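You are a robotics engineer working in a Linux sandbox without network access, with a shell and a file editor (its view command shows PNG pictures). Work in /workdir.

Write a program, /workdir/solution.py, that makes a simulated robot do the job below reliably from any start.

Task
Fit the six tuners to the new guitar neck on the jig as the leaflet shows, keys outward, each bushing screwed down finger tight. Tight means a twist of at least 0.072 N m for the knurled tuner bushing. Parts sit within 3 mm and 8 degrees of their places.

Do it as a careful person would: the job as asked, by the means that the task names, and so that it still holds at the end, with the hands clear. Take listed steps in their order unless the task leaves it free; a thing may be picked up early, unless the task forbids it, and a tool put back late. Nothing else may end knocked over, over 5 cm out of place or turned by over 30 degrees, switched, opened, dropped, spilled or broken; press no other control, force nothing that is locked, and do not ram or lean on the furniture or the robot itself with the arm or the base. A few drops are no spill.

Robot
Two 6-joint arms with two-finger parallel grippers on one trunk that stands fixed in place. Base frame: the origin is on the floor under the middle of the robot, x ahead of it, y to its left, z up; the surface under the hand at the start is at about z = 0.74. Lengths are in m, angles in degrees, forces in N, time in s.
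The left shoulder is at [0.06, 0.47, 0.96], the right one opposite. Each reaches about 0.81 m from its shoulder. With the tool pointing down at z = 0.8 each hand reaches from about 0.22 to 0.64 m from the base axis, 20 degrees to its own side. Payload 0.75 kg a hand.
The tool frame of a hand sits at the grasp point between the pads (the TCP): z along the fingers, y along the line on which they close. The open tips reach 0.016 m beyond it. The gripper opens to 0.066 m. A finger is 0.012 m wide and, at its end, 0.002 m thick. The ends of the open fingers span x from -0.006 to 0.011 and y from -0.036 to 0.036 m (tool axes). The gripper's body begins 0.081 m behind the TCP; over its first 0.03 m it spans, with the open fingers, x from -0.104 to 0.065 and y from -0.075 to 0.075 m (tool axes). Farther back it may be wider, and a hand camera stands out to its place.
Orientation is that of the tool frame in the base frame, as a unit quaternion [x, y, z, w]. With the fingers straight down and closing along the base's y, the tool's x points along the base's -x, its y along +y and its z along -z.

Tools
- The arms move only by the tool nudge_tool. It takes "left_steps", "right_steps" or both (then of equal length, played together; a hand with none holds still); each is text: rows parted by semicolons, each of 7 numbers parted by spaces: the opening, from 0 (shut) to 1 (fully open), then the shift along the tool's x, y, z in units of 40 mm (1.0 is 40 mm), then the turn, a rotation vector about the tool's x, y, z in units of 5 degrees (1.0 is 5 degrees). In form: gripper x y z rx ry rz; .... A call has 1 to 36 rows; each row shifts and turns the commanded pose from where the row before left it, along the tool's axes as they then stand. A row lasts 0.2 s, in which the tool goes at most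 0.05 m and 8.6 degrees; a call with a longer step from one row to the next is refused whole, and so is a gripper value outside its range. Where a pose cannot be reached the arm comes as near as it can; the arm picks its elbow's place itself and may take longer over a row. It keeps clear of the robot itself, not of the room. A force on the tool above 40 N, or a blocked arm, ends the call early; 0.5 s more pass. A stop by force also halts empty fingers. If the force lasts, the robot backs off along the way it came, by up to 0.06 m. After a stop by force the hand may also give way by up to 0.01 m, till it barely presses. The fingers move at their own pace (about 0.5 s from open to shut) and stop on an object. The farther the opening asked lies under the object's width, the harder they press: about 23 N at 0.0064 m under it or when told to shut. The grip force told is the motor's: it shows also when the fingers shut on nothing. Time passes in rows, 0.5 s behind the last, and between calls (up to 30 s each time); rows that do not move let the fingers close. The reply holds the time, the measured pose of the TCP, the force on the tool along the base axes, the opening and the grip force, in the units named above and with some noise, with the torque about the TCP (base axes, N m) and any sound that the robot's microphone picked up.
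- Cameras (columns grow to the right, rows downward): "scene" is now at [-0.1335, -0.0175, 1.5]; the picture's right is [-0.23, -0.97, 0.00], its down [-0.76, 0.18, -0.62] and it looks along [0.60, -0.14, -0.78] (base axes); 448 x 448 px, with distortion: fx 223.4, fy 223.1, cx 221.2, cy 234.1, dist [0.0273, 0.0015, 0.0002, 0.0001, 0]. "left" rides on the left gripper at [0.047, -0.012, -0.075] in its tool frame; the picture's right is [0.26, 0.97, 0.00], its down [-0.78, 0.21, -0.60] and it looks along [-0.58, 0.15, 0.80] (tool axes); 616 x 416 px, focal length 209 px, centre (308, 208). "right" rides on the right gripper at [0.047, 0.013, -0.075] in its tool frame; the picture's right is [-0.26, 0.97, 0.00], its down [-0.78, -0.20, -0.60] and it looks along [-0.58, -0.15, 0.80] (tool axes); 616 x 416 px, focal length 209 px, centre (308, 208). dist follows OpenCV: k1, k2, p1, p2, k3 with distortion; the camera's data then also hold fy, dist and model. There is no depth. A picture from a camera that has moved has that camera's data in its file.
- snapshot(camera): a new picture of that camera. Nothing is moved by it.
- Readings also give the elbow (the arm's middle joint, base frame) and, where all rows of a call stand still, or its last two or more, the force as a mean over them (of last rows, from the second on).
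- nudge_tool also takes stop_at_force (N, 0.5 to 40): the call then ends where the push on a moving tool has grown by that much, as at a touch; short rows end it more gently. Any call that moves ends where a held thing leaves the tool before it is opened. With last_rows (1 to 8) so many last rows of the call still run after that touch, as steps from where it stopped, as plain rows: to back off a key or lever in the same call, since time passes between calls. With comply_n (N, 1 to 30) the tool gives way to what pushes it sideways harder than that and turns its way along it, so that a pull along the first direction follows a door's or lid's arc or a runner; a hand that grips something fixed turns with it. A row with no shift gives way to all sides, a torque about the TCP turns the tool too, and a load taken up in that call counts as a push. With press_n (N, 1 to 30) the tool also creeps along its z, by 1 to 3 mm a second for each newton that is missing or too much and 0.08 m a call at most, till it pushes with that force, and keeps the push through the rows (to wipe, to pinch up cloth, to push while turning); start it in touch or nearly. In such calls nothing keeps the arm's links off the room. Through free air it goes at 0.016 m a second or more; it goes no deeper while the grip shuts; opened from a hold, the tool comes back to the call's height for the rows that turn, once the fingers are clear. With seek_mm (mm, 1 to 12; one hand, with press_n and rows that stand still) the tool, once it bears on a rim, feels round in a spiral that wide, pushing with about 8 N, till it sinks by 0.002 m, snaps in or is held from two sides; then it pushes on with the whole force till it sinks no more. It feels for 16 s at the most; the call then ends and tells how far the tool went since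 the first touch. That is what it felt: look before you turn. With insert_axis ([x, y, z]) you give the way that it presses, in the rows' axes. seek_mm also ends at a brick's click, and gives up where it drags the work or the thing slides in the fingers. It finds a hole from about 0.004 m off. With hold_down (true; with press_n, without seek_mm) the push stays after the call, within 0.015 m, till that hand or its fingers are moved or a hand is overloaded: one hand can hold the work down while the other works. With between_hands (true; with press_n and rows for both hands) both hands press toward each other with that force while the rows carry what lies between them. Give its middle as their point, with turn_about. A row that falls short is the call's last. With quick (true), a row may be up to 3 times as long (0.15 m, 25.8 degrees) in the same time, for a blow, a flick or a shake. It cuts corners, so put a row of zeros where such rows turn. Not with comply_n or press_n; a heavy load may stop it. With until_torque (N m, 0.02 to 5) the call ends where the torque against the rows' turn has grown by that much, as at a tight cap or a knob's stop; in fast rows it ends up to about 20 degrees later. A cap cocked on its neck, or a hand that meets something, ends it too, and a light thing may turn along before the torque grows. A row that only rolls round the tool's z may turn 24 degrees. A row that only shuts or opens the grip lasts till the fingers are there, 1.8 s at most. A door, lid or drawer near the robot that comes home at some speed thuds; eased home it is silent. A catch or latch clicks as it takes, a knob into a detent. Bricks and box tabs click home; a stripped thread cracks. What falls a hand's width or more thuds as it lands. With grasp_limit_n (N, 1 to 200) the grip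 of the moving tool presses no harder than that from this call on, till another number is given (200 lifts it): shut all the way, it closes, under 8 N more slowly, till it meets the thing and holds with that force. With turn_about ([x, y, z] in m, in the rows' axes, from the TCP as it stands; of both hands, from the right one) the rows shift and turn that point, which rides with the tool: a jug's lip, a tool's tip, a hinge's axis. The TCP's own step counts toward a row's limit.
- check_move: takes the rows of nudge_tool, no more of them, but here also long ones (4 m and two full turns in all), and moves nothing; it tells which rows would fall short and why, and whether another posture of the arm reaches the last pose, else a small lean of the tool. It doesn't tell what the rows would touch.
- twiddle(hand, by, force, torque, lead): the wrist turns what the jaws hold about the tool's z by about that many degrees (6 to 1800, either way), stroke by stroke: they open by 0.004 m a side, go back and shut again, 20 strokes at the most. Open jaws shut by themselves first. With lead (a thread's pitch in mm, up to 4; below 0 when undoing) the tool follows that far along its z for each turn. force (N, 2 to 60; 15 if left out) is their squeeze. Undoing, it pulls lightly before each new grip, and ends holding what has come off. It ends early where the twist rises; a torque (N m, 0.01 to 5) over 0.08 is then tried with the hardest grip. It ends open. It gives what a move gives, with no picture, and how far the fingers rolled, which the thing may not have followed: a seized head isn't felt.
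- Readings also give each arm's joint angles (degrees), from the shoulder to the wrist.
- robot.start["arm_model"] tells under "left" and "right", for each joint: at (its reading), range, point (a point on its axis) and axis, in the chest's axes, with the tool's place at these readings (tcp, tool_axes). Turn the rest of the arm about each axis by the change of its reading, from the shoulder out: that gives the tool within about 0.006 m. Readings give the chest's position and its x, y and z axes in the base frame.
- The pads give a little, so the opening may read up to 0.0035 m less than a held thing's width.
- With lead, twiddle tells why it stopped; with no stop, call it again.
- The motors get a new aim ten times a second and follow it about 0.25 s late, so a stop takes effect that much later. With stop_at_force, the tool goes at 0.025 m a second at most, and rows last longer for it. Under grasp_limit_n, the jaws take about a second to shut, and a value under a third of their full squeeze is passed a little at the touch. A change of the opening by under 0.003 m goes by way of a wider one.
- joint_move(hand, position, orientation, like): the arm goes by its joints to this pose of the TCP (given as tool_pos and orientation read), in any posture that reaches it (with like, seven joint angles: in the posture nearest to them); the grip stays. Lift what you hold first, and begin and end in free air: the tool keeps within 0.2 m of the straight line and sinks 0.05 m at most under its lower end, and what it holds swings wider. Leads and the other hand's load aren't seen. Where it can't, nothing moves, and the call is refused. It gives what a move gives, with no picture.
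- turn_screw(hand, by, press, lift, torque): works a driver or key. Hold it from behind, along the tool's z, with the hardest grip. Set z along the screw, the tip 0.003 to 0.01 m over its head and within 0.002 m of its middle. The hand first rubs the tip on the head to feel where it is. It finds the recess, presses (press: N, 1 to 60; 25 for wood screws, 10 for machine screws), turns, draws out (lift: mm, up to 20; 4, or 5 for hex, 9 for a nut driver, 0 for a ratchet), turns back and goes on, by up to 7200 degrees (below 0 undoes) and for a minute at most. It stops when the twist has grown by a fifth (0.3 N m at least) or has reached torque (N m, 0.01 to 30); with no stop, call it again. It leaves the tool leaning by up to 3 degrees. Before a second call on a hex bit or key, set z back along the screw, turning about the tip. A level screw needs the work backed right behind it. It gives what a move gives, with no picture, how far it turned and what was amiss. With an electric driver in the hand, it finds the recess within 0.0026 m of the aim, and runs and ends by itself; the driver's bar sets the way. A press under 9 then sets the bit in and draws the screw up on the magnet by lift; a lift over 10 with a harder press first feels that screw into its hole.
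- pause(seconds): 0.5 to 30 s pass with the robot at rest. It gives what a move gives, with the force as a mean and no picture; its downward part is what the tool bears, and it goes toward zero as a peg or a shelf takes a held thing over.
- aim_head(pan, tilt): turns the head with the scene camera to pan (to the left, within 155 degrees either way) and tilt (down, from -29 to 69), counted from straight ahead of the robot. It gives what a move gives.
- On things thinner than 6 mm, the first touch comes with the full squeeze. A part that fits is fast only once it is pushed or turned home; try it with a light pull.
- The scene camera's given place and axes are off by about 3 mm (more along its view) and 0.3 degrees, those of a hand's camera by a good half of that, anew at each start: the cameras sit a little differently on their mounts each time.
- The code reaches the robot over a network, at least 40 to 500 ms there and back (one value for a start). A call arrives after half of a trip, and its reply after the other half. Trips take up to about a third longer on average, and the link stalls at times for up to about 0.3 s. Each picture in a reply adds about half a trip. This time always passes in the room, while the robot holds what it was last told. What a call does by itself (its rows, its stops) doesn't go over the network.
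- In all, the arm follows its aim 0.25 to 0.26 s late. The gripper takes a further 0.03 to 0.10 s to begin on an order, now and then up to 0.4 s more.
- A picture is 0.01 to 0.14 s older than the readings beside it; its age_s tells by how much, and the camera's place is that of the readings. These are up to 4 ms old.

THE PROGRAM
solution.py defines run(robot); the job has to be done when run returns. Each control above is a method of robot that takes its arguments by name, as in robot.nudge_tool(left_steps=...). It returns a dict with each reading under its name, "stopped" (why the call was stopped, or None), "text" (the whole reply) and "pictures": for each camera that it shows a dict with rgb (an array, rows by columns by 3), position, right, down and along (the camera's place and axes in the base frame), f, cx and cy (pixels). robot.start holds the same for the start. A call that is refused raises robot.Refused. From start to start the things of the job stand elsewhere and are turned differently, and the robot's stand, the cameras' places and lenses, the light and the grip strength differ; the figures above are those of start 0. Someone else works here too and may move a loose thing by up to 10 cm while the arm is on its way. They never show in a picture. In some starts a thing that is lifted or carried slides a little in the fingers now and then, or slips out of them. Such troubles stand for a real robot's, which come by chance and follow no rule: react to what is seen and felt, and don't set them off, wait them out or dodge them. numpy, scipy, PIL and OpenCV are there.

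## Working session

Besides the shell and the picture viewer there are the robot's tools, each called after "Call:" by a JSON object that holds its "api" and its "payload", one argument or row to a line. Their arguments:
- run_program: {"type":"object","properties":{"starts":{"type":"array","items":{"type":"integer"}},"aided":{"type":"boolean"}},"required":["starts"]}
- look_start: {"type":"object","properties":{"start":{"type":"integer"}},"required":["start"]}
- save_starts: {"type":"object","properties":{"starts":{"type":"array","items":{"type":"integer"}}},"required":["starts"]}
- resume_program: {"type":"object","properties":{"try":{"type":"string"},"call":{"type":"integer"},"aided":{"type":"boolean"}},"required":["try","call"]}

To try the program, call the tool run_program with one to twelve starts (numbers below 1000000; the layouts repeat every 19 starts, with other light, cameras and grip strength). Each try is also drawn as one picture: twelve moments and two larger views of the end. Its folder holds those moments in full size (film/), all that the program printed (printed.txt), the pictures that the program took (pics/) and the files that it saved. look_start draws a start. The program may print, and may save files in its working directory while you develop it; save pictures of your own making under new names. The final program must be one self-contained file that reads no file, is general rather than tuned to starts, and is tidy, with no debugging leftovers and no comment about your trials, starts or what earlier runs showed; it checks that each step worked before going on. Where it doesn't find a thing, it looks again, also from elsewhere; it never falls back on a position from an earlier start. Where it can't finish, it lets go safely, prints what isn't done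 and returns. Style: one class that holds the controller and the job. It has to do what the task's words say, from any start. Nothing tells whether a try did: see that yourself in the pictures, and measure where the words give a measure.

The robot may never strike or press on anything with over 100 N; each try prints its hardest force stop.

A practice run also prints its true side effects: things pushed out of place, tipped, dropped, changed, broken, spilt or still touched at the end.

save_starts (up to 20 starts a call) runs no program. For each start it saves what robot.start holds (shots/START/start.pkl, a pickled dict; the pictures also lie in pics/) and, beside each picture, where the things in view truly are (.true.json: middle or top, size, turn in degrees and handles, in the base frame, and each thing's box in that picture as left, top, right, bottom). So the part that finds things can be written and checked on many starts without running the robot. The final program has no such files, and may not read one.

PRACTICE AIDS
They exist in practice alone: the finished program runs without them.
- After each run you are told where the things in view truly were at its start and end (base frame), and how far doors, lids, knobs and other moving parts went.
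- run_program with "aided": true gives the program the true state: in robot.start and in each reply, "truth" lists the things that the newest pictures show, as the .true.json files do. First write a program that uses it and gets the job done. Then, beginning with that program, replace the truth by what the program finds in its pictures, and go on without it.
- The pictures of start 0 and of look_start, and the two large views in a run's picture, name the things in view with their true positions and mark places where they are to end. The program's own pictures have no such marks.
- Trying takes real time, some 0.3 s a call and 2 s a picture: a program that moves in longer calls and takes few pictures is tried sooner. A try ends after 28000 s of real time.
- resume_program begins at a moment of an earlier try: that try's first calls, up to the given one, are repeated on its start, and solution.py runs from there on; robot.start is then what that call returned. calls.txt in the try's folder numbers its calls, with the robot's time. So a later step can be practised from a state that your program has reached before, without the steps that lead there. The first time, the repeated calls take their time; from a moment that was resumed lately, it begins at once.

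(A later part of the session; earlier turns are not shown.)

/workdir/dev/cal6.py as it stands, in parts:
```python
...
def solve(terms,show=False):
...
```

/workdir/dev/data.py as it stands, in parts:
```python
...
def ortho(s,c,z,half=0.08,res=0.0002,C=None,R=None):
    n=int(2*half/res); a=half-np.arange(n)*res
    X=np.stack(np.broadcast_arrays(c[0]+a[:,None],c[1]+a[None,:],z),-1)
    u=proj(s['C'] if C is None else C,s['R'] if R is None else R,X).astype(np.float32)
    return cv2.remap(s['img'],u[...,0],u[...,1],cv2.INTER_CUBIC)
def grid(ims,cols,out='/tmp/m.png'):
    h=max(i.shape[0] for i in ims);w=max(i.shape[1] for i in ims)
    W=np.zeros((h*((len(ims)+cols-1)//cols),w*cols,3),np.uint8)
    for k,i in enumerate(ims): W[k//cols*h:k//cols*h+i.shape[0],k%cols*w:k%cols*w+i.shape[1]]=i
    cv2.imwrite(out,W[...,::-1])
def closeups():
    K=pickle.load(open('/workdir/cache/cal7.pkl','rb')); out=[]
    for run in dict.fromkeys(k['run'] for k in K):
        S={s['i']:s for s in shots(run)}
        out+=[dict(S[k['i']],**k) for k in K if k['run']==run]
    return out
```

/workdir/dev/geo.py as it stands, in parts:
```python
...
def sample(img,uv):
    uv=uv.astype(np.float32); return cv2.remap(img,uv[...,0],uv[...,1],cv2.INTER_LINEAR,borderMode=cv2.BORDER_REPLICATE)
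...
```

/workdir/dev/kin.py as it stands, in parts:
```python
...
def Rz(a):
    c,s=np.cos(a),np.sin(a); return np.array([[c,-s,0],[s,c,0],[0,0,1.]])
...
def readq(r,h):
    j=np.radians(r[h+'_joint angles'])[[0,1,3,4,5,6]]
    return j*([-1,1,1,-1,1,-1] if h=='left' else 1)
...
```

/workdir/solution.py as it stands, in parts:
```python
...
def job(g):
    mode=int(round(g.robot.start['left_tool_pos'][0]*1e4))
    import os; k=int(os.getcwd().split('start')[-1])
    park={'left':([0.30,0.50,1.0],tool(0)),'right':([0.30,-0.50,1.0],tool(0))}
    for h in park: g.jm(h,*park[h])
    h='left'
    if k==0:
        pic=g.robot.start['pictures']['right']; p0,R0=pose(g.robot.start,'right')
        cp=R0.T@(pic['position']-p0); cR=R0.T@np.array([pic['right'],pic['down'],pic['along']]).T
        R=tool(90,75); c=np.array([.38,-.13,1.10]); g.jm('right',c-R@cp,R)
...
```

View /tmp/m.png

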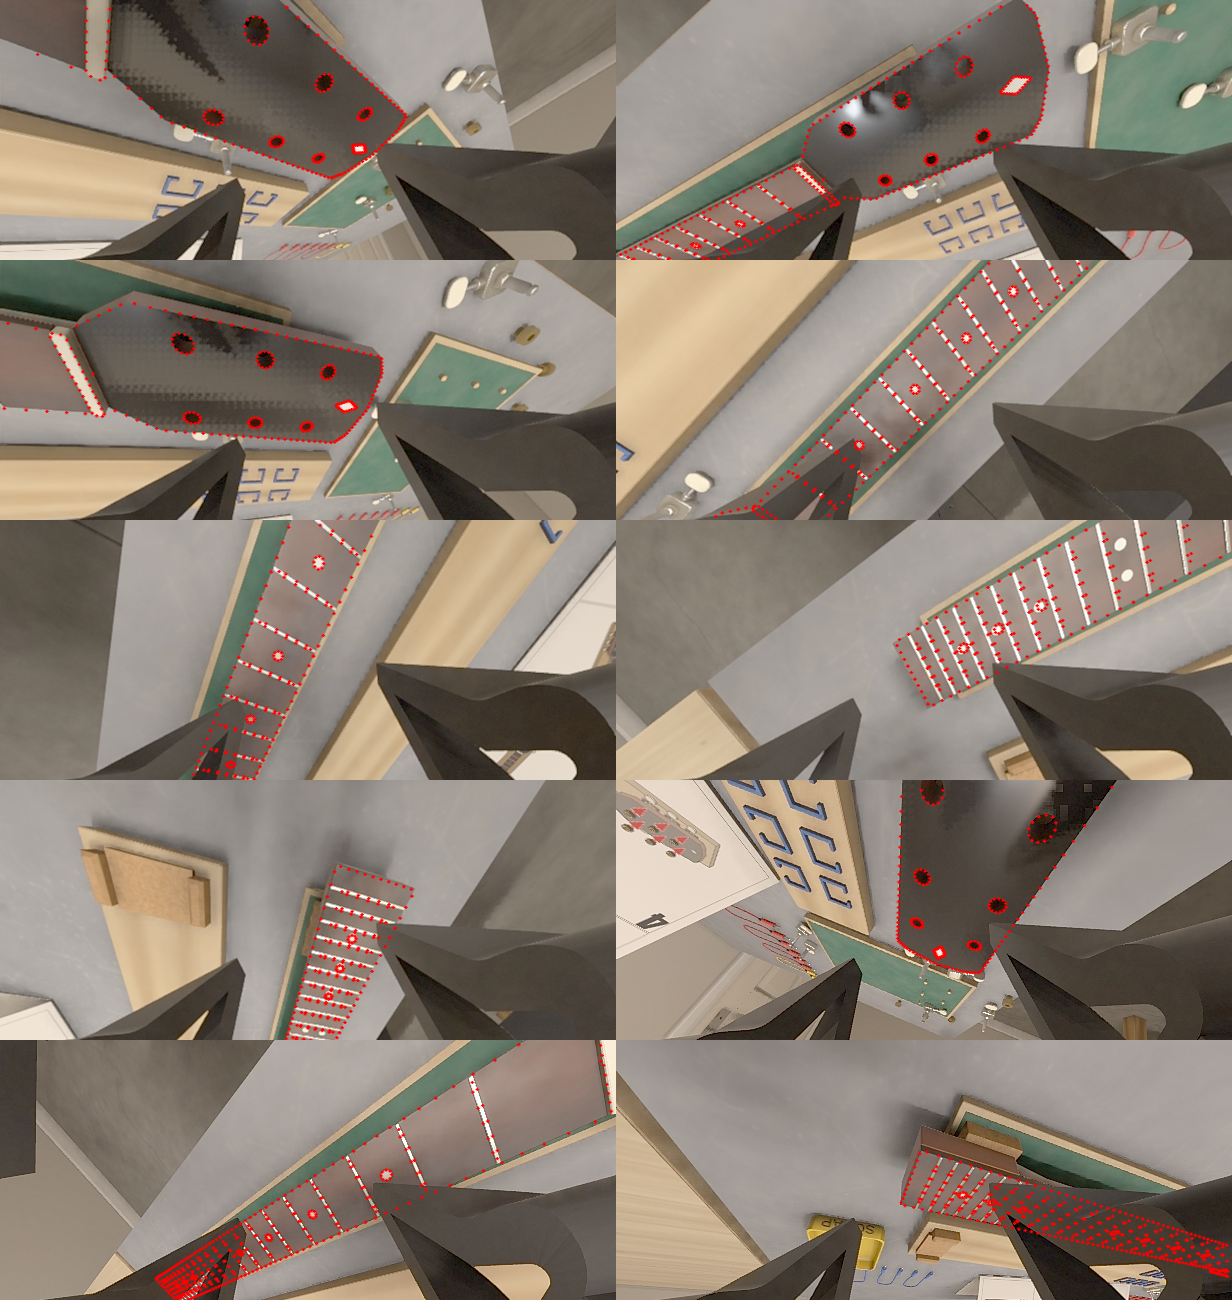

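```bash
cd /workdir/dev; cat >> data.py <<'E'
import json
def truth0(k):
    out={}
    for f in ('scene','left','right'):
        d=json.load(open(f'/workdir/shots/{k}/pics/000_{f}.true.json')); d=d if isinstance(d,list) else d['things']
        for t in d: out[(t['name'],tuple(t['centre']))]=t
    return list(out.values())
E
cat > col1.py <<'E'
from data import *
from geo import sample
def sproj(p,X):
    c=(X-p['position'])@np.array([p['right'],p['down'],p['along']]).T; a=c[:,:2]/c[:,2:]; r=(a**2).sum(1)[:,None]; d=p['dist']
    return a*(1+d[0]*r+d[1]*r*r)*[p['f'],p['fy']]+[p['cx'],p['cy']]-.5
rng=np.random.default_rng(0)
def pts(c,hx,hy,z,yaw=0): return np.c_[rng.uniform(-hx,hx,200),rng.uniform(-hy,hy,200),np.zeros(200)]@Rz(yaw).T+[c[0],c[1],z]
out={}
for k in range(19):
    st=pickle.load(open(f'../shots/{k}/start.pkl','rb')); p=st['pictures']['scene']; T={t['name']:t for t in truth0(k)}
    B=np.array(T['tuner board']['centre']); N=T['new guitar neck']; a=np.radians(N['yaw']+90); J=B+[.07,-.44,0]
    col=lambda X:np.median(sample(p['rgb'].astype(np.float32),sproj(p,X)[None])[0],0)
    t=col(pts(B+[0,.2,0],.1,.05,.74))
    f=lambda X:(lambda c:np.log([c[0]/c[1],c[2]/c[1],c[1]]))(col(X)/t)
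    for n,X in dict(felt=pts(B,.1,.06,.752),jig=pts(J+[0,-.1,0],.03,.15,.76),head=pts(np.array(N['centre'])+Rz(a)@[0,.23,0],.025,.05,.786,a),fret=pts(np.array(N['centre']),.012,.1,.792,a),table=pts(J+[.15,-.2,0],.03,.05,.74)).items(): out.setdefault(n,[]).append(f(X))
    out.setdefault('ref',[]).append(t)
for n,v in out.items(): print(n,np.percentile(np.float64(v),[0,20,50,80,100],axis=0).T.round(2).tolist())
print({t['name']:(t['size'],t['centre']) for t in T.values() if 'tuner b' not in t['name']})
ims=[]
A=closeups()
for s in [s for s in A if s['tag']=='cal' and s['h']=='left' and s['run']=='006_start9'][3:4]:
    ims.append(ortho(s,s['OB'],.752,.15,.0005,s['Ct'],s['Rt']))
s=[s for s in A if s['tag']=='heel' and s['run']=='005_start0'][0]; ims.append(ortho(s,s['OJ']+[0,-.27,0],.777,.06,.0002,s['Cm'],s['Rm']))
for k in (0,9):
    p=pickle.load(open(f'../shots/{k}/start.pkl','rb'))['pictures']['scene']; X=np.stack(np.broadcast_arrays(1.1-np.arange(300)[:,None]*.003,.8-np.arange(600)[None]*.003,.74),-1); ims.append(sample(p['rgb'],sproj(p,X.reshape(-1,3)).reshape(300,600,2)))
grid([(255*(i/255.)**.7).astype(np.uint8) for i in ims],2); im=cv2.imread('/tmp/m.png'); cv2.imwrite('/tmp/m.png',im[:900])
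E
python3 col1.py
```

```text
felt [[-0.53, -0.52, -0.51, -0.5, -0.47], [-0.28, -0.26, -0.26, -0.25, -0.23], [-0.45, -0.37, -0.32, -0.3, -0.23]]
jig [[0.14, 0.18, 0.19, 0.2, 0.21], [-0.39, -0.38, -0.37, -0.36, -0.25], [0.19, 0.29, 0.32, 0.39, 0.43]]
head [[0.1, 0.12, 0.13, 0.15, 0.2], [-0.22, -0.18, -0.15, -0.14, -0.12], [-1.52, -1.47, -1.35, -1.16, -0.95]]
fret [[0.19, 0.21, 0.22, 0.23, 0.24], [-0.17, -0.14, -0.12, -0.11, -0.11], [-0.67, -0.52, -0.46, -0.4, -0.37]]
table [[-0.05, -0.03, -0.02, -0.01, 0.02], [-0.05, 0.02, 0.03, 0.04, 0.08], [-0.95, -0.1, 0.11, 0.14, 0.25]]
ref [[84.14, 87.34, 94.9, 101.45, 106.88], [76.45, 79.25, 86.81, 92.48, 98.07], [68.62, 73.44, 82.34, 85.72, 94.74]]
{'machine head tuner': ([0.022, 0.047, 0.04], [0.604, 0.392, 0.772]), 'new guitar neck': ([0.635, 0.082, 0.028], [0.41, -0.121, 0.781]), 'neck board': ([0.54, 0.084, 0.032], [0.411, -0.144, 0.756]), 'tuner jig': ([0.63, 0.1, 0.037], [0.545, -0.125, 0.759])}
```

View /tmp/m.png

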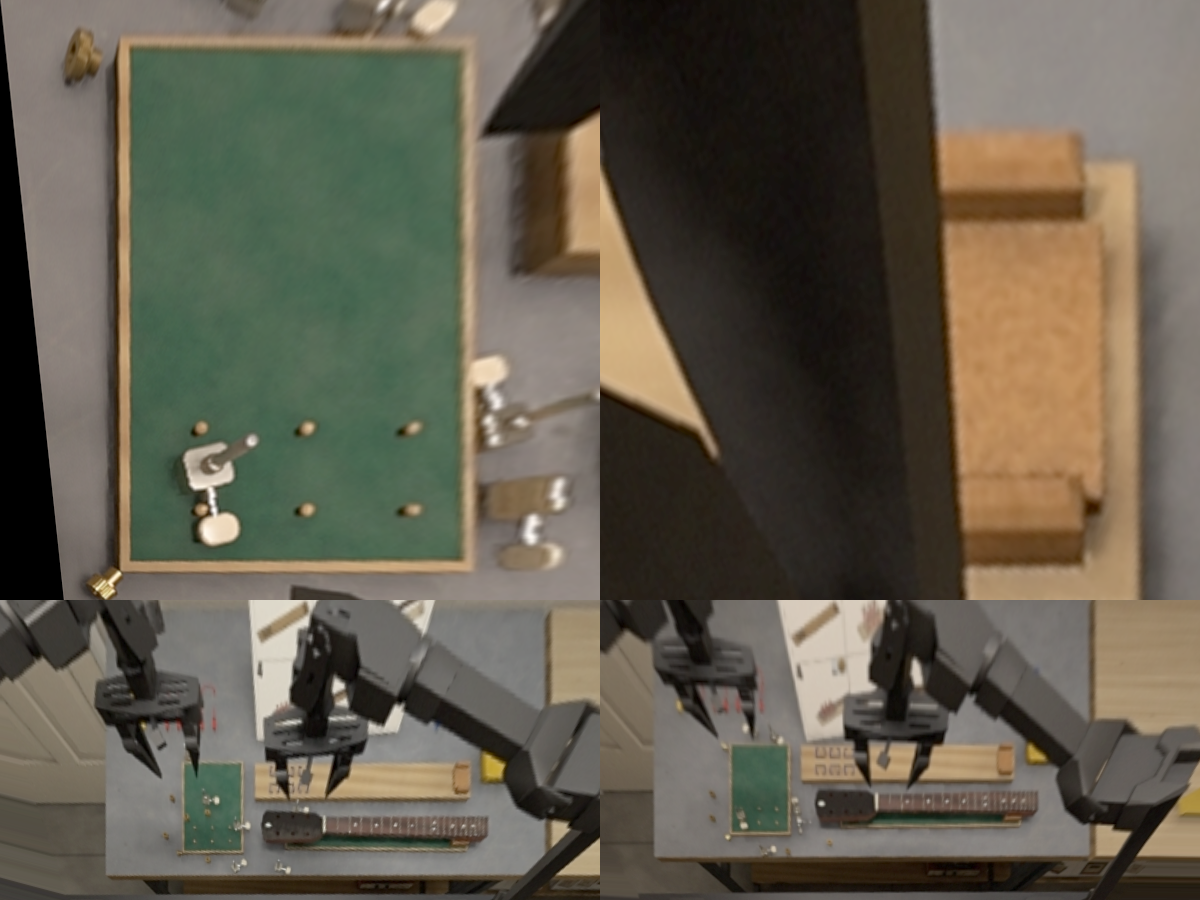

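```bash
cd /workdir
mkdir -p src; cat > src/a_base.py <<'E'
"""Fits six tuners to a guitar neck on its jig and screws their bushings down.

The arms are soft and their readings are some degrees off, so the program measures
everything with the hand cameras: the jig, the parts board and the neck serve as
landmarks from which each arm is calibrated as it works. Poses are 4 x 4 matrices in
the base frame, in metres and radians; the shapes of things are given in millimetres.
"""
from types import SimpleNamespace as Record

import cv2
import numpy as np

MM = 0.001
DEG = np.pi / 180
UP = np.array([0.0, 0.0, 1.0])
TABLE = 0.74
HANDS = ("left", "right")


# ---------------------------------------------------------------- poses

def turn(vector):
    """The rotation matrix of a rotation vector."""
    return cv2.Rodrigues(np.asarray(vector, float))[0]


def quaternion(rotation):
    vector = turn_vector(rotation)
    angle = np.linalg.norm(vector)
    return np.r_[vector * np.sinc(angle / (2 * np.pi)) / 2, np.cos(angle / 2)]


def turn_vector(rotation):
    """The rotation vector of a rotation matrix."""
    skew = rotation - rotation.T
    sine = np.array([skew[2, 1], skew[0, 2], skew[1, 0]]) / 2
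    cosine = (np.trace(rotation) - 1) / 2
    if cosine < -0.99:
        return cv2.Rodrigues(np.ascontiguousarray(rotation))[0].ravel()
    return sine / np.sinc(np.arctan2(np.linalg.norm(sine), cosine) / np.pi)


def about(axis, angle):
    """Rotations about axis 0, 1 or 2, for one angle or an array of them."""
    angle = np.asarray(angle, float)
    result = np.zeros(angle.shape + (3, 3))
    a, b = (axis + 1) % 3, (axis + 2) % 3
    result[..., axis, axis] = 1
    result[..., a, a] = result[..., b, b] = np.cos(angle)
    result[..., b, a] = np.sin(angle)
    result[..., a, b] = -np.sin(angle)
    return result


def frame(rotation=np.eye(3), origin=(0, 0, 0)):
    rotation, origin = np.asarray(rotation, float), np.asarray(origin, float)
    pose = np.zeros(np.broadcast_shapes(rotation.shape[:-2], origin.shape[:-1]) + (4, 4))
    pose[..., :3, :3], pose[..., :3, 3], pose[..., 3, 3] = rotation, origin, 1
    return pose


def inverse(pose):
    return np.linalg.inv(pose)


def carry(pose, points):
    """Points given in a frame (or in several), as seen from outside it."""
    points = np.asarray(points, float)
    if points.ndim == 1:
        return pose[..., :3, :3] @ points + pose[..., :3, 3]
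    return points @ np.swapaxes(pose[..., :3, :3], -1, -2) + pose[..., None, :3, 3]


def shifted(pose, shift):
    return frame(pose[..., :3, :3], pose[..., :3, 3] + shift)


def stepped(pose, step):
    """A pose shifted by step[:3] and turned about its own origin by step[3:]."""
    return frame(turn(step[3:]) @ pose[:3, :3], pose[:3, 3] + step[:3])


def step_to(pose, goal):
    return np.r_[goal[:3, 3] - pose[:3, 3], turn_vector(goal[:3, :3] @ pose[:3, :3].T)]


def swung(pose, vector, pivot):
    """A pose turned by a rotation vector about a point."""
    rotation = turn(vector)
    return frame(rotation @ pose[:3, :3], pivot + rotation @ (pose[:3, 3] - pivot))


def leaning(heading, lean):
    """The tool's axes with its fingers leaning toward a heading, the camera beneath."""
    return about(2, heading) @ about(1, np.pi - np.asarray(lean))


def tilt(pose):
    return np.arccos(np.clip(pose[..., 2, 2], -1, 1))


def wrap(angle):
    return (angle + np.pi) % (2 * np.pi) - np.pi


def unit(vectors):
    return vectors / (np.linalg.norm(vectors, axis=-1, keepdims=True) + 1e-12)


def distance(a, b):
    return np.linalg.norm(np.asarray(a) - b, axis=-1)


def lattice(*axes):
    """All combinations of the given values, one to a row."""
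    return np.stack(np.meshgrid(*axes, indexing="ij"), -1).reshape(-1, len(axes))


# ---------------------------------------------------------------- arms

SHOULDER = {"left": np.array([0.06, 0.47, 0.96]), "right": np.array([0.06, -0.47, 0.96])}
JOINT_SIGNS = {"left": np.array([-1, 1, 1, -1, 1, -1]), "right": np.ones(6)}
JOINT_LOW = np.array([-175, -104, 2, -175, -105, -175]) * DEG
JOINT_HIGH = np.array([175, 70, 178, 175, 126, 175]) * DEG
UPPER_ARM = np.array([0.05955, 0, 0.3])
FOREARM = 0.3
HAND_LENGTH = 0.1997
FULL_OPENING = 0.066
ROW_SHIFT, ROW_TURN = 0.04, 5 * DEG
FINGERTIP = np.array([3.5, 0, 16.25]) * MM


def forward(hand, joints):
    """The tool's pose, and a point on each joint's axis with the axis itself."""
    base = about(2, joints[0])
    elbow = SHOULDER[hand] + base @ about(1, joints[1]) @ UPPER_ARM
    forearm = base @ about(1, joints[1] + joints[2])
    wrist = elbow + FOREARM * forearm[:, 2]
    rolled = forearm @ about(2, joints[3])
    tool = rolled @ about(1, joints[4]) @ about(2, joints[5])
    points = np.array([SHOULDER[hand], SHOULDER[hand], elbow, wrist, wrist, wrist])
    axes = np.array([UP, base[:, 1], base[:, 1], forearm[:, 2], rolled[:, 1], tool[:, 2]])
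    return frame(tool, wrist + HAND_LENGTH * tool[:, 2]), points, axes


def jacobian(hand, joints):
    tool, points, axes = forward(hand, joints)
    return np.hstack([np.cross(axes, tool[:3, 3] - points), axes]).T


def backward(hand, tool):
    """The joint angles for one tool pose or many; not a number where out of reach."""
    wrist = tool[..., :3, 3] - HAND_LENGTH * tool[..., :3, 2] - SHOULDER[hand]
    heading = np.arctan2(wrist[..., 1], wrist[..., 0])
    upper, crank = np.linalg.norm(UPPER_ARM), np.arctan2(UPPER_ARM[0], UPPER_ARM[2])
    cosine = ((wrist ** 2).sum(-1) - upper ** 2 - FOREARM ** 2) / (2 * upper * FOREARM)
    bend = np.arccos(np.where(abs(cosine) < 1, cosine, np.nan))
    shoulder = (np.arctan2(np.hypot(wrist[..., 0], wrist[..., 1]), wrist[..., 2]) - crank
                - np.arctan2(FOREARM * np.sin(bend), upper + FOREARM * np.cos(bend)))
    forearm = about(2, heading) @ about(1, shoulder + bend + crank)
    rest = np.swapaxes(forearm, -1, -2) @ tool[..., :3, :3]
    return np.stack([heading, shoulder, bend + crank,
                     np.arctan2(rest[..., 1, 2], rest[..., 0, 2]), tilt(rest),
                     np.arctan2(rest[..., 2, 1], -rest[..., 2, 0])], -1)


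def leeway(joints):
    """How far a posture is from the limits, a straight elbow and a straight wrist."""
    low = np.array([-100, -60, 31, -100, 13, -165]) * DEG
    high = np.array([100, 69.5, 140, 100, 118, 165]) * DEG
    return np.nan_to_num(np.minimum(joints - low, high - joints).min(-1), nan=-1)


def weight_torques(hand, joints):
    """Roughly what the arm's own weight asks of each joint, in N m."""
    tool, points, axes = forward(hand, joints)
    centres = [(points[1] + points[2]) / 2, (points[2] + points[3]) / 2, carry(tool, [0, 0, -0.12])]
    torques = np.zeros(6)
    for centre, weight, count in zip(centres, (12, 12, 9), (2, 3, 5)):
        torques[:count] += (np.cross(centre - points, -weight * UP) * axes).sum(1)[:count]
    return torques


def read_joints(reply, hand):
    """The joint angles of a reply, sharpened by its finer reading of the tool's position."""
    joints = np.radians(reply[hand + "_joint angles"])[[0, 1, 3, 4, 5, 6]] * JOINT_SIGNS[hand]
    rates = jacobian(hand, joints)[:3]
    miss = reply[hand + "_tool_pos"] - forward(hand, joints)[0][:3, 3]
    return joints + rates.T @ np.linalg.solve(rates @ rates.T + 0.02 * np.eye(3), miss)


# The errors of an arm: five terms for each joint's reading, then small steps of the base,
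# the links and the flange, a part that holds only near one posture, and the camera's mount.
ARM_SPREAD = np.r_[np.array([1.2, 1.2, 1.2, 3.5, 2.5, 4]) * DEG, [0.006] * 6, [0.005] * 12,
                   [0, 0.0005, 0.001, 0.005, 0.005, 0], [6 * MM] * 3, [0.4 * DEG] * 2,
                   [1 * MM] * 3, [0.3 * DEG] * 2, [0.5 * MM] * 3, [0.15 * DEG] * 3,
                   [1.7 * MM] * 3, [0.17 * DEG] * 3] + 1e-6
JOINT_TERMS, FRAME_TERMS, LOCAL_TERMS, MOUNT_TERMS = slice(30), slice(30, 46), slice(40, 46), slice(46, 52)


def error_model(hand, joints, errors):
    """The true joint angles, a further small step of the tool, and the tool's step per error."""
    swing = joints - [0, 0.7, 1.2, 0, 0.9, 0]
    basis = np.array([np.ones(6), swing, np.sin(swing), np.cos(swing) - 1,
                      weight_torques(hand, joints) - [0, 10, 4, 0, 0, 0]])
    true = joints + (basis * errors[JOINT_TERMS].reshape(5, 6)).sum(0)
    tool, points, axes = forward(hand, true)
    rates = np.zeros((len(errors), 6))
    rates[JOINT_TERMS] = (basis[:, :, None] * jacobian(hand, true).T).reshape(30, 6)
    rates[30:33, :3] = np.eye(3)
    rates[33:35] = np.hstack([np.cross(np.eye(3)[:2], tool[:3, 3] - points[0]), np.eye(3)[:2]])
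    rates[35:38, :3] = unit(points[2] - points[1]), axes[3], axes[5]
    rates[38:40, 3:] = tool[:3, :2].T
    rates[LOCAL_TERMS] = np.eye(6)
    return true, errors[FRAME_TERMS] @ rates[FRAME_TERMS], rates.T

E
cat > src/b_shapes.py <<'E'

# ---------------------------------------------------------------- shapes

TABLETOP, WOOD, FELT, BLUE, BLACK, ROSEWOOD, PEARL, HOLE, CORK, STEEL, CREAM, BRASS, FINGER = range(13)

# Colours against the grey table: log of red to green, of blue to green, and of brightness.
COLOURS = {TABLETOP: (0, 0, 0), WOOD: (0.2, -0.38, 0.3), FELT: (-0.51, -0.26, -0.32),
           BLUE: (-0.3, 0.45, -0.4), BLACK: (0.13, -0.15, -1.35), ROSEWOOD: (0.22, -0.12, -0.46),
           PEARL: (0.03, -0.08, 0.7), HOLE: (0.2, -0.15, -1.6), CORK: (0.28, -0.45, 0.1)}

# The blend of red, green and blue that falls at the outer edge of a material; where it is
# zero, any change of colour counts.
CONTRAST = np.zeros((13, 3))
CONTRAST[[WOOD, FELT, BLUE]] = (1.4, 0, -1.4), (-1, 0.3, 0), (-1, -0.3, 0.5)
CONTRAST[[BLACK, HOLE, FINGER]] = -0.4
CONTRAST[PEARL] = 0.4


def ring(radius, corners=16):
    angles = np.arange(corners) * 2 * np.pi / corners
    return radius * np.c_[np.cos(angles), np.sin(angles)]


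def oblong(x0, x1, y0, y1):
    (x0, x1), (y0, y1) = sorted((x0, x1)), sorted((y0, y1))
    return np.array([(x0, y0), (x1, y0), (x1, y1), (x0, y1)], float)


def rounded(length, width, radius):
    centres = oblong(-1, 1, -1, 1)[[2, 3, 0, 1]] * [length / 2 - radius, width / 2 - radius]
    arc = ring(radius, 12)
    return np.vstack([centre + arc[np.arange(3 * k, 3 * k + 4) % 12] for k, centre in enumerate(centres)])


def block(outline, low, high, stuff, spacing=2, top=None, pose=np.eye(4), edges="top side foot"):
    """A convex block over an outline (in mm), with points along the edges that can be tracked."""
    count = len(outline)
    lower = np.c_[outline, np.full(count, low)] * MM
    upper = np.c_[outline if top is None else top, np.full(count, high)] * MM
    sides = unit(np.cross(np.roll(lower, -1, 0) - lower, upper - lower))
    samples = [np.zeros((0, 12))]
    for k in range(count):
        after = (k + 1) % count
        for kind, start, end, other in (("top", upper[k], upper[after], UP),
                                        ("foot", lower[k], lower[after], -UP),
                                        ("side", lower[k], upper[k], sides[k - 1])):
            if kind in edges:
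                number = max(1, round(distance(start, end) / (spacing * MM)))
                points = start + ((np.arange(number) + 0.5) / number)[:, None] * (end - start)
                samples.append(np.c_[points, np.tile(np.r_[unit(end - start), sides[k], other], (number, 1))])
    samples = np.vstack(samples).reshape(-1, 4, 3) @ pose[:3, :3].T
    samples[:, 0] += pose[:3, 3]
    normals = np.vstack([sides, UP, -UP]) @ pose[:3, :3].T
    offsets = np.r_[(sides * lower).sum(1), high * MM, -low * MM] + normals @ pose[:3, 3]
    return Record(samples=samples, normals=normals, offsets=offsets, stuff=stuff,
                  corners=carry(pose, np.vstack([lower, upper])), flat=high - low < 0.2)


def patch(outline, height, stuff, spacing=2):
    """A mark that lies flat on a surface."""
    return block(outline, height - 0.05, height + 0.05, stuff, spacing, edges="top")


def shape(*blocks):
    samples = np.vstack([b.samples for b in blocks])
    solid = [b for b in blocks if not b.flat]
    return Record(blocks=solid, patches=[b for b in blocks if b.flat],
                  points=samples[:, 0], tangents=samples[:, 1], faces=samples[:, 2:],
                  stuff=np.concatenate([np.full(len(b.samples), b.stuff) for b in blocks]),
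                  flat=np.concatenate([np.full(len(b.samples), b.flat) for b in blocks]),
                  normals=np.vstack([b.normals for b in solid]),
                  offsets=np.concatenate([b.offsets for b in solid]),
                  firsts=np.cumsum([0] + [len(b.offsets) for b in solid[:-1]]),
                  corners=np.vstack([b.corners for b in solid]), outlines={})


def cast(body, eye, points):
    """Where the rays from an eye through points first meet a shape (1 is at the point), and on what."""
    rates = (points - eye) @ body.normals.T
    ways = (body.offsets - body.normals @ eye) / np.where(rates == 0, 1e-12, rates)
    enter = np.maximum.reduceat(np.where(rates < 0, ways, -np.inf), body.firsts, axis=1)
    leave = np.minimum.reduceat(np.where(rates < 0, np.inf, ways), body.firsts, axis=1)
    enter = np.where((enter < leave) & (enter > 0), enter, np.inf)
    first = enter.min(1)
    stuff = np.array([b.stuff for b in body.blocks])[enter.argmin(1)]
    return first, np.where(np.isfinite(first), stuff, TABLETOP)


def outline(body, eye):
    """The edge points of a shape that show from an eye (all in the shape's frame)."""
    sight = eye - body.points
    facing = (body.faces * sight[:, None]).sum(2) > 0
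    rim = facing[:, 0] != facing[:, 1]
    sharp = (body.faces[:, 0] * body.faces[:, 1]).sum(1) < 0.6
    index = np.flatnonzero(np.where(body.flat, facing[:, 1], rim | (facing.all(1) & sharp)))
    first = cast(body, eye, body.points[index])[0]
    index = index[(1 - first) * np.linalg.norm(sight[index], axis=1) < 0.3 * MM]
    points, stuff, flat = body.points[index], body.stuff[index], body.flat[index]
    outward = unit(np.cross(body.tangents[index], sight[index]))
    away = np.where(flat[:, None], body.faces[index, 0], body.faces[index].sum(1))
    outward *= np.sign((outward * away).sum(1))[:, None]
    behind = cast(body, eye, points + 0.4 * MM * outward)[1]
    return Record(points=points, tangents=body.tangents[index], outward=outward, stuff=stuff,
                  border=flat | (behind != stuff))


def some(edges, chosen):
    return Record(**{name: values[chosen] for name, values in vars(edges).items()})


# The jig's frame lies on the table under its middle, with y toward the pockets.
JIG_TOP, POCKET_WALL = 20, 3
POCKETS = [(side * 24, 257 - 42 * row) for side in (1, -1) for row in range(3)]


def jig_shape():
    blocks = [block(oblong(-50, 50, -315, 315), 0, JIG_TOP, WOOD, 6, edges="top")]
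    for x, y in POCKETS:
        out = np.sign(x)
        walls = [oblong(-13.5, 13.5, end * 11.5, end * 14.5) for end in (-1, 1)]
        walls += [oblong(out * 10.5, out * 13.5, end * 5.6, end * 11.5) for end in (-1, 1)]
        walls += [oblong(-out * 10.5, -out * 13.5, -11.5, 11.5)]
        blocks += [block(wall + (x, y), JIG_TOP, JIG_TOP + POCKET_WALL, BLUE, 3, edges="top foot") for wall in walls]
    blocks += [block(oblong(side * 28.5, side * 40.5, -306, -266), JIG_TOP, 37, CORK, edges="") for side in (-1, 1)]
    return shape(*blocks, block(oblong(-28.5, 28.5, -306, -266), JIG_TOP, 27, CORK, edges=""))


BOARD_TOP = 12
PEGS = lattice((-105, -64), (-52, 0, 52))


def board_shape():
    return shape(block(oblong(-135, 135, -90, 90), 0, BOARD_TOP, WOOD, edges=""),
                 patch(oblong(-130, 130, -85, 85), BOARD_TOP, FELT, 4),
                 *[block(ring(3, 8) + peg, BOARD_TOP, BOARD_TOP + 6, WOOD, edges="") for peg in PEGS])


# The neck's frame lies between the two holes nearest its tip, level with its back.
NECK_REST, HEAD_TOP, FRETBOARD_TOP = 27, 18.8, 25


def neck_shape():
    half = np.array([(21.4, -126.8), (36.9, -103.8), (41, 33.4), (30, 41.7)])
    frets = -132 - 630 * (1 - 2 ** (-np.arange(22) / 12))
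    blocks = [block(np.vstack([half, (0, 47.6), half[::-1] * (-1, 1)]), 4, HEAD_TOP, BLACK, 4, edges="top"),
              block([(27.7, -588), (21.4, -132), (-21.4, -132), (-27.7, -588)], 0, FRETBOARD_TOP, ROSEWOOD, 6, edges="top"),
              block(oblong(-21.4, 21.4, -132, -126.8), 4, 26.5, PEARL, 4, edges="top"),
              patch(np.array([(5.6, 27), (0, 37), (-5.6, 27), (0, 17)]), HEAD_TOP, PEARL)]
    blocks += [patch(ring(5.1, 10) + (x, y - POCKETS[0][1]), HEAD_TOP, HOLE, 4) for x, y in POCKETS]
    blocks += [patch(oblong(-18, 18, y - 0.9, y + 0.9), FRETBOARD_TOP, PEARL, 12) for y in frets[1:]]
    blocks += [patch(ring(3.3, 8) + (0, frets[k - 1:k + 1].mean()), FRETBOARD_TOP, PEARL, 4) for k in (3, 5, 7, 9, 15, 17, 19)]
    return shape(*blocks)


# A tuner stands on the middle of its housing, with x toward the key and z up the post.
HOUSING_TOP, POST_TOP = 11, 40


def tuner_shape():
    along_key = frame([[0, 0, 1], [1, 0, 0], [0, 1, 0]], [0, 0, 6 * MM])
    return shape(block(rounded(19.7, 21.7, 3.4), 0, HOUSING_TOP - 0.3, STEEL, 2.5),
                 block(ring(3.8, 12), HOUSING_TOP - 0.3, 17, STEEL, 3, edges="side"),
                 block(ring(2.3, 12), 17, POST_TOP, STEEL, 2.5, edges="top side"),
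                 block(ring(1.3, 8), 10, 23, STEEL, 3, pose=along_key, edges="side"),
                 block(rounded(14, 19, 5.8) + (30, 0), 4.5, 7.5, CREAM, 2.5, edges="top foot"))


# A bushing stands on the end of its sleeve, with z toward its knurled head.
SLEEVE_TOP, BUSHING_TOP = 8, 15


def bushing_shape():
    return shape(block(ring(3.7), 0, SLEEVE_TOP, BRASS, edges="foot side"),
                 block(ring(7.5, 24), SLEEVE_TOP, SLEEVE_TOP + 1, BRASS, edges="foot"),
                 block(ring(7.1, 24), SLEEVE_TOP + 1, BUSHING_TOP, BRASS, edges="top side"),
                 patch(ring(2.65, 12), BUSHING_TOP, HOLE),
                 block(ring(2.8, 12), -0.05, 0.05, HOLE, edges="top", pose=frame(about(0, np.pi))))


def finger_shape(opening):
    """Both fingers in the tool's frame, at an opening in metres."""
    blocks = []
    for side in (-1, 1):
        def section(x0, x1, inner, outer):
            return oblong(x0, x1, side * (opening / MM / 2 + inner), side * (opening / MM / 2 + outer))
        middle, shoulder = section(-18.3, 17.7, 4.8, 22.1), section(-25, 26, 4.8, 27)
        blocks += [block(middle, -30, 16.25, FINGER, 1.5, section(-1.4, 8.5, 0.07, 1.5), edges="top side"),
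                   block(shoulder, -46, -30, FINGER, top=middle, edges=""),
                   block(shoulder, -66, -46, FINGER, edges=""),
                   block(section(-20, 20, 4.8, 28), -81, -66, FINGER, edges="")]
    return shape(*blocks)


SHAPES = dict(jig=jig_shape(), board=board_shape(), neck=neck_shape(), tuner=tuner_shape(), bushing=bushing_shape())
LANDMARKS = ("jig", "board", "neck")

E
cat > src/c_vision.py <<'E'

# ---------------------------------------------------------------- pictures

def make_view(picture):
    """A picture with its camera's data and an empty mask of what is hidden in it."""
    axes = np.array([picture["right"], picture["down"], picture["along"]], float).T
    left, _, right = np.linalg.svd(axes)
    image = np.asarray(picture["rgb"], np.float32)
    return Record(image=image, pose=frame(left @ right, picture["position"]),
                  focal=np.array([picture["f"], picture.get("fy", picture["f"])]),
                  centre=np.array([picture["cx"], picture["cy"]]) - 0.5,
                  bulge=picture.get("dist", (0, 0))[:2], hidden=np.zeros(image.shape[:2], np.uint8))


def project(view, points):
    local = (points - view.pose[:3, 3]) @ view.pose[:3, :3]
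    flat = local[..., :2] / np.maximum(local[..., 2:], 1e-3)
    if view.bulge[0]:
        square = np.minimum((flat ** 2).sum(-1, keepdims=True), 4)
        flat = flat * (1 + view.bulge[0] * square + view.bulge[1] * square ** 2)
    return flat * view.focal + view.centre


def rays(view, pixels):
    flat = (np.asarray(pixels, float) - view.centre) / view.focal
    return np.concatenate([flat, np.ones(flat.shape[:-1] + (1,))], -1) @ view.pose[:3, :3].T


def on_level(view, pixels, height):
    """The points at a height that show at these pixels."""
    ray = rays(view, pixels)
    return view.pose[:3, 3] + ray * ((height - view.pose[2, 3]) / np.minimum(ray[..., 2], -1e-3))[..., None]


def sample(image, pixels):
    """The image's values at a two-dimensional array of pixel positions."""
    return cv2.remap(image, np.clip(pixels, -9, 9999).astype(np.float32), None, cv2.INTER_LINEAR,
                     borderMode=cv2.BORDER_REPLICATE)


def shows(view, pixels, hidden=None):
    hidden = view.hidden if hidden is None else hidden
    height, width = hidden.shape
    column, row = np.moveaxis(np.clip(pixels, 0, (width - 1, height - 1)).round().astype(int), -1, 0)
    return (column > 1) & (column < width - 2) & (row > 1) & (row < height - 2) & (hidden[row, column] == 0)


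def paint(canvas, view, blocks, pose, value=None, grow=0):
    """Fills the pixels that blocks cover, with a value or with their material."""
    eye, along = view.pose[:3, 3], view.pose[:3, 2]
    for item in blocks:
        corners = carry(pose, item.corners)
        depth = (corners - eye) @ along - 5 * MM
        if depth.min() < 0:
            near, far = lattice(np.flatnonzero(depth < 0), np.flatnonzero(depth >= 0)).T
            share = (depth[far] / (depth[far] - depth[near]))[:, None]
            corners = np.vstack([corners[depth >= 0], corners[far] + share * (corners[near] - corners[far])])
        if len(corners):
            hull = cv2.convexHull((project(view, corners) * 8).astype(np.int32))
            colour = int(item.stuff if value is None else value)
            cv2.fillConvexPoly(canvas, hull, colour, shift=3)
            if grow:
                cv2.polylines(canvas, [hull], True, colour, 2 * grow, shift=3)


def tones(image):
    """Log of red to green, of blue to green, and of brightness."""
    red, green, blue = np.moveaxis(np.log(image + 6), -1, 0)
    return np.stack([red - green, blue - green, green], -1)


def find_edges(view, edges, pose, reach, hidden=None):
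    """Seeks a shape's edges in a picture, up to a number of pixels from where a pose puts them.

    Gives for each edge point its place, how its pixel moves with it, how far off the
    edge was found, and how distinct that edge is.
    """
    points = carry(pose, edges.points)
    pixels = project(view, points)
    seen = shows(view, pixels, hidden)
    edges, points, pixels = some(edges, seen), points[seen], pixels[seen]
    if not len(points):
        return Record(points=points, rates=points, misses=np.zeros(0), strength=np.zeros(0), stuff=edges.stuff)
    moves = (project(view, points[:, None] + 1e-5 * np.eye(3)) - pixels[:, None]) / 1e-5
    along = unit(np.einsum("nk,nkp->np", edges.tangents @ pose[:3, :3].T, moves))
    across = along[:, ::-1] * (-1, 1)
    rates = np.einsum("nkp,np->nk", moves, across)
    flip = np.sign((rates * (edges.outward @ pose[:3, :3].T)).sum(1))[:, None]
    across, rates = across * flip, rates * flip
    offsets = np.arange(-reach - 1, reach + 1.01, 0.5)
    line = pixels[:, None] + offsets[:, None] * across[:, None]
    profile = sum(sample(view.image, line + k * along[:, None]) for k in (-0.8, 0, 0.8)) / 3
    fall = profile[:, :-2] - profile[:, 2:]
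    level = profile[:, 1:-1] + 12
    brighter = (fall / level).mean(2, keepdims=True)
    colour = np.linalg.norm(fall - brighter * level, axis=2) * 2
    change = np.hypot(fall.mean(2), colour)
    blend = CONTRAST[edges.stuff] * edges.border[:, None]
    change = np.where(blend.any(1)[:, None], np.einsum("nlc,nc->nl", fall, blend), change)
    offsets, inner = offsets[2:-2], change[:, 1:-1]
    peaks = (inner >= change[:, :-2]) & (inner >= change[:, 2:]) & (inner > 0)
    contrast = inner / np.sqrt(level[:, 1:-1].mean(2) * 100)
    best = np.where(peaks, np.sqrt(abs(contrast)) * np.exp(-0.5 * (offsets / reach) ** 2), 0).argmax(1)
    each = np.arange(len(best))
    before, peak, after = (change[each, best + k] for k in range(3))
    between = 0.25 * (before - after) / np.minimum(before - 2 * peak + after, -1e-6)
    return Record(points=points, rates=rates, misses=offsets[best] + np.clip(between, -0.25, 0.25),
                  strength=np.clip(contrast[each, best] * peaks[each, best] / 0.08 - 0.25, 0, 1), stuff=edges.stuff)


def edge_rows(found, pivot):
    """How the found edges' pixels move with a step of the shape about a pivot."""
    return np.hstack([found.rates, np.cross(found.points - pivot, found.rates)])


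def edge_weights(found, reach, worth=50):
    """Weights that favour distinct, near edges and count them as so many separate ones at most."""
    weights = found.strength / (1 + (found.misses / max(reach / 3, 0.45)) ** 2) ** 2
    return weights * min(1, worth / max(weights.sum(), 1)) / max(0.35, reach / 6) ** 2


def agreement(found):
    """The share of a shape's edge points that lie on an edge of the picture."""
    return float(np.mean(found.strength * np.exp(-0.5 * (found.misses / 0.7) ** 2))) if len(found.misses) else 0.0


def surface_points(body, generator, count=700):
    """Points over a shape and the table round it, as seen from above, with their materials."""
    low, high = body.corners.min(0) - 0.025, body.corners.max(0) + 0.025
    points = generator.uniform(low, high, (count, 3)) * (1, 1, 0)
    eye = np.array([0, 0, 100.0])
    first, stuff = cast(body, eye, points)
    points[:, 2] = np.where(np.isfinite(first), (1 - first) * eye[2], 0)
    for mark in body.patches:
        stuff[(points @ mark.normals[:-2].T < mark.offsets[:-2]).all(1)] = mark.stuff
    return points, stuff


def likeness(view, grey, materials):
    """For each material, how much each pixel looks like it; a half where hidden."""
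    shades = tones(cv2.GaussianBlur(view.image, (0, 0), 0.8)) - grey
    maps = np.zeros((13,) + view.hidden.shape, np.float32)
    for stuff in materials:
        maps[stuff] = np.exp(-0.5 * (((shades - COLOURS[stuff]) / (0.13, 0.13, 0.55)) ** 2).sum(2))
    maps[:, view.hidden > 0] = 0.4
    maps[:, [0, -1]] = maps[:, :, [0, -1]] = 0.4
    return maps


def hunt(view, maps, points, stuff, pose, spread, generator):
    """The step of a shape, within a covariance, that lays its surface on the right colours."""
    root = np.linalg.cholesky(spread + 1e-12 * np.eye(6))
    arms = points @ pose[:3, :3].T
    height, width = view.hidden.shape

    def scores(draws):
        steps = (draws @ root.T)[:, None]
        swing = np.cross(steps[..., 3:], arms)
        moved = pose[:3, 3] + steps[..., :3] + arms + swing + np.cross(steps[..., 3:], swing) / 2
        pixels = np.clip(project(view, moved), 0, (width - 1, height - 1)).round().astype(int)
        return maps[stuff, pixels[..., 1], pixels[..., 0]].mean(1) - 0.002 * (draws ** 2).sum(1)

    draws = generator.normal(size=(2500, 6)) * 1.3
    for jitter in (0.4, 0.25, 0.15, 0.1, 0.06, 0.04, 0.02):
        best = draws[np.argsort(-scores(draws))[:40]]
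        pairs = generator.integers(40, size=(3, 500))
        draws = best[pairs[0]] + 0.4 * (best[pairs[1]] - best[pairs[2]]) + generator.normal(size=(500, 6)) * jitter / 2
        draws = np.vstack([best, draws])
    return root @ best[0], scores(best[:1])[0]

E
```

```text
(no output)
```

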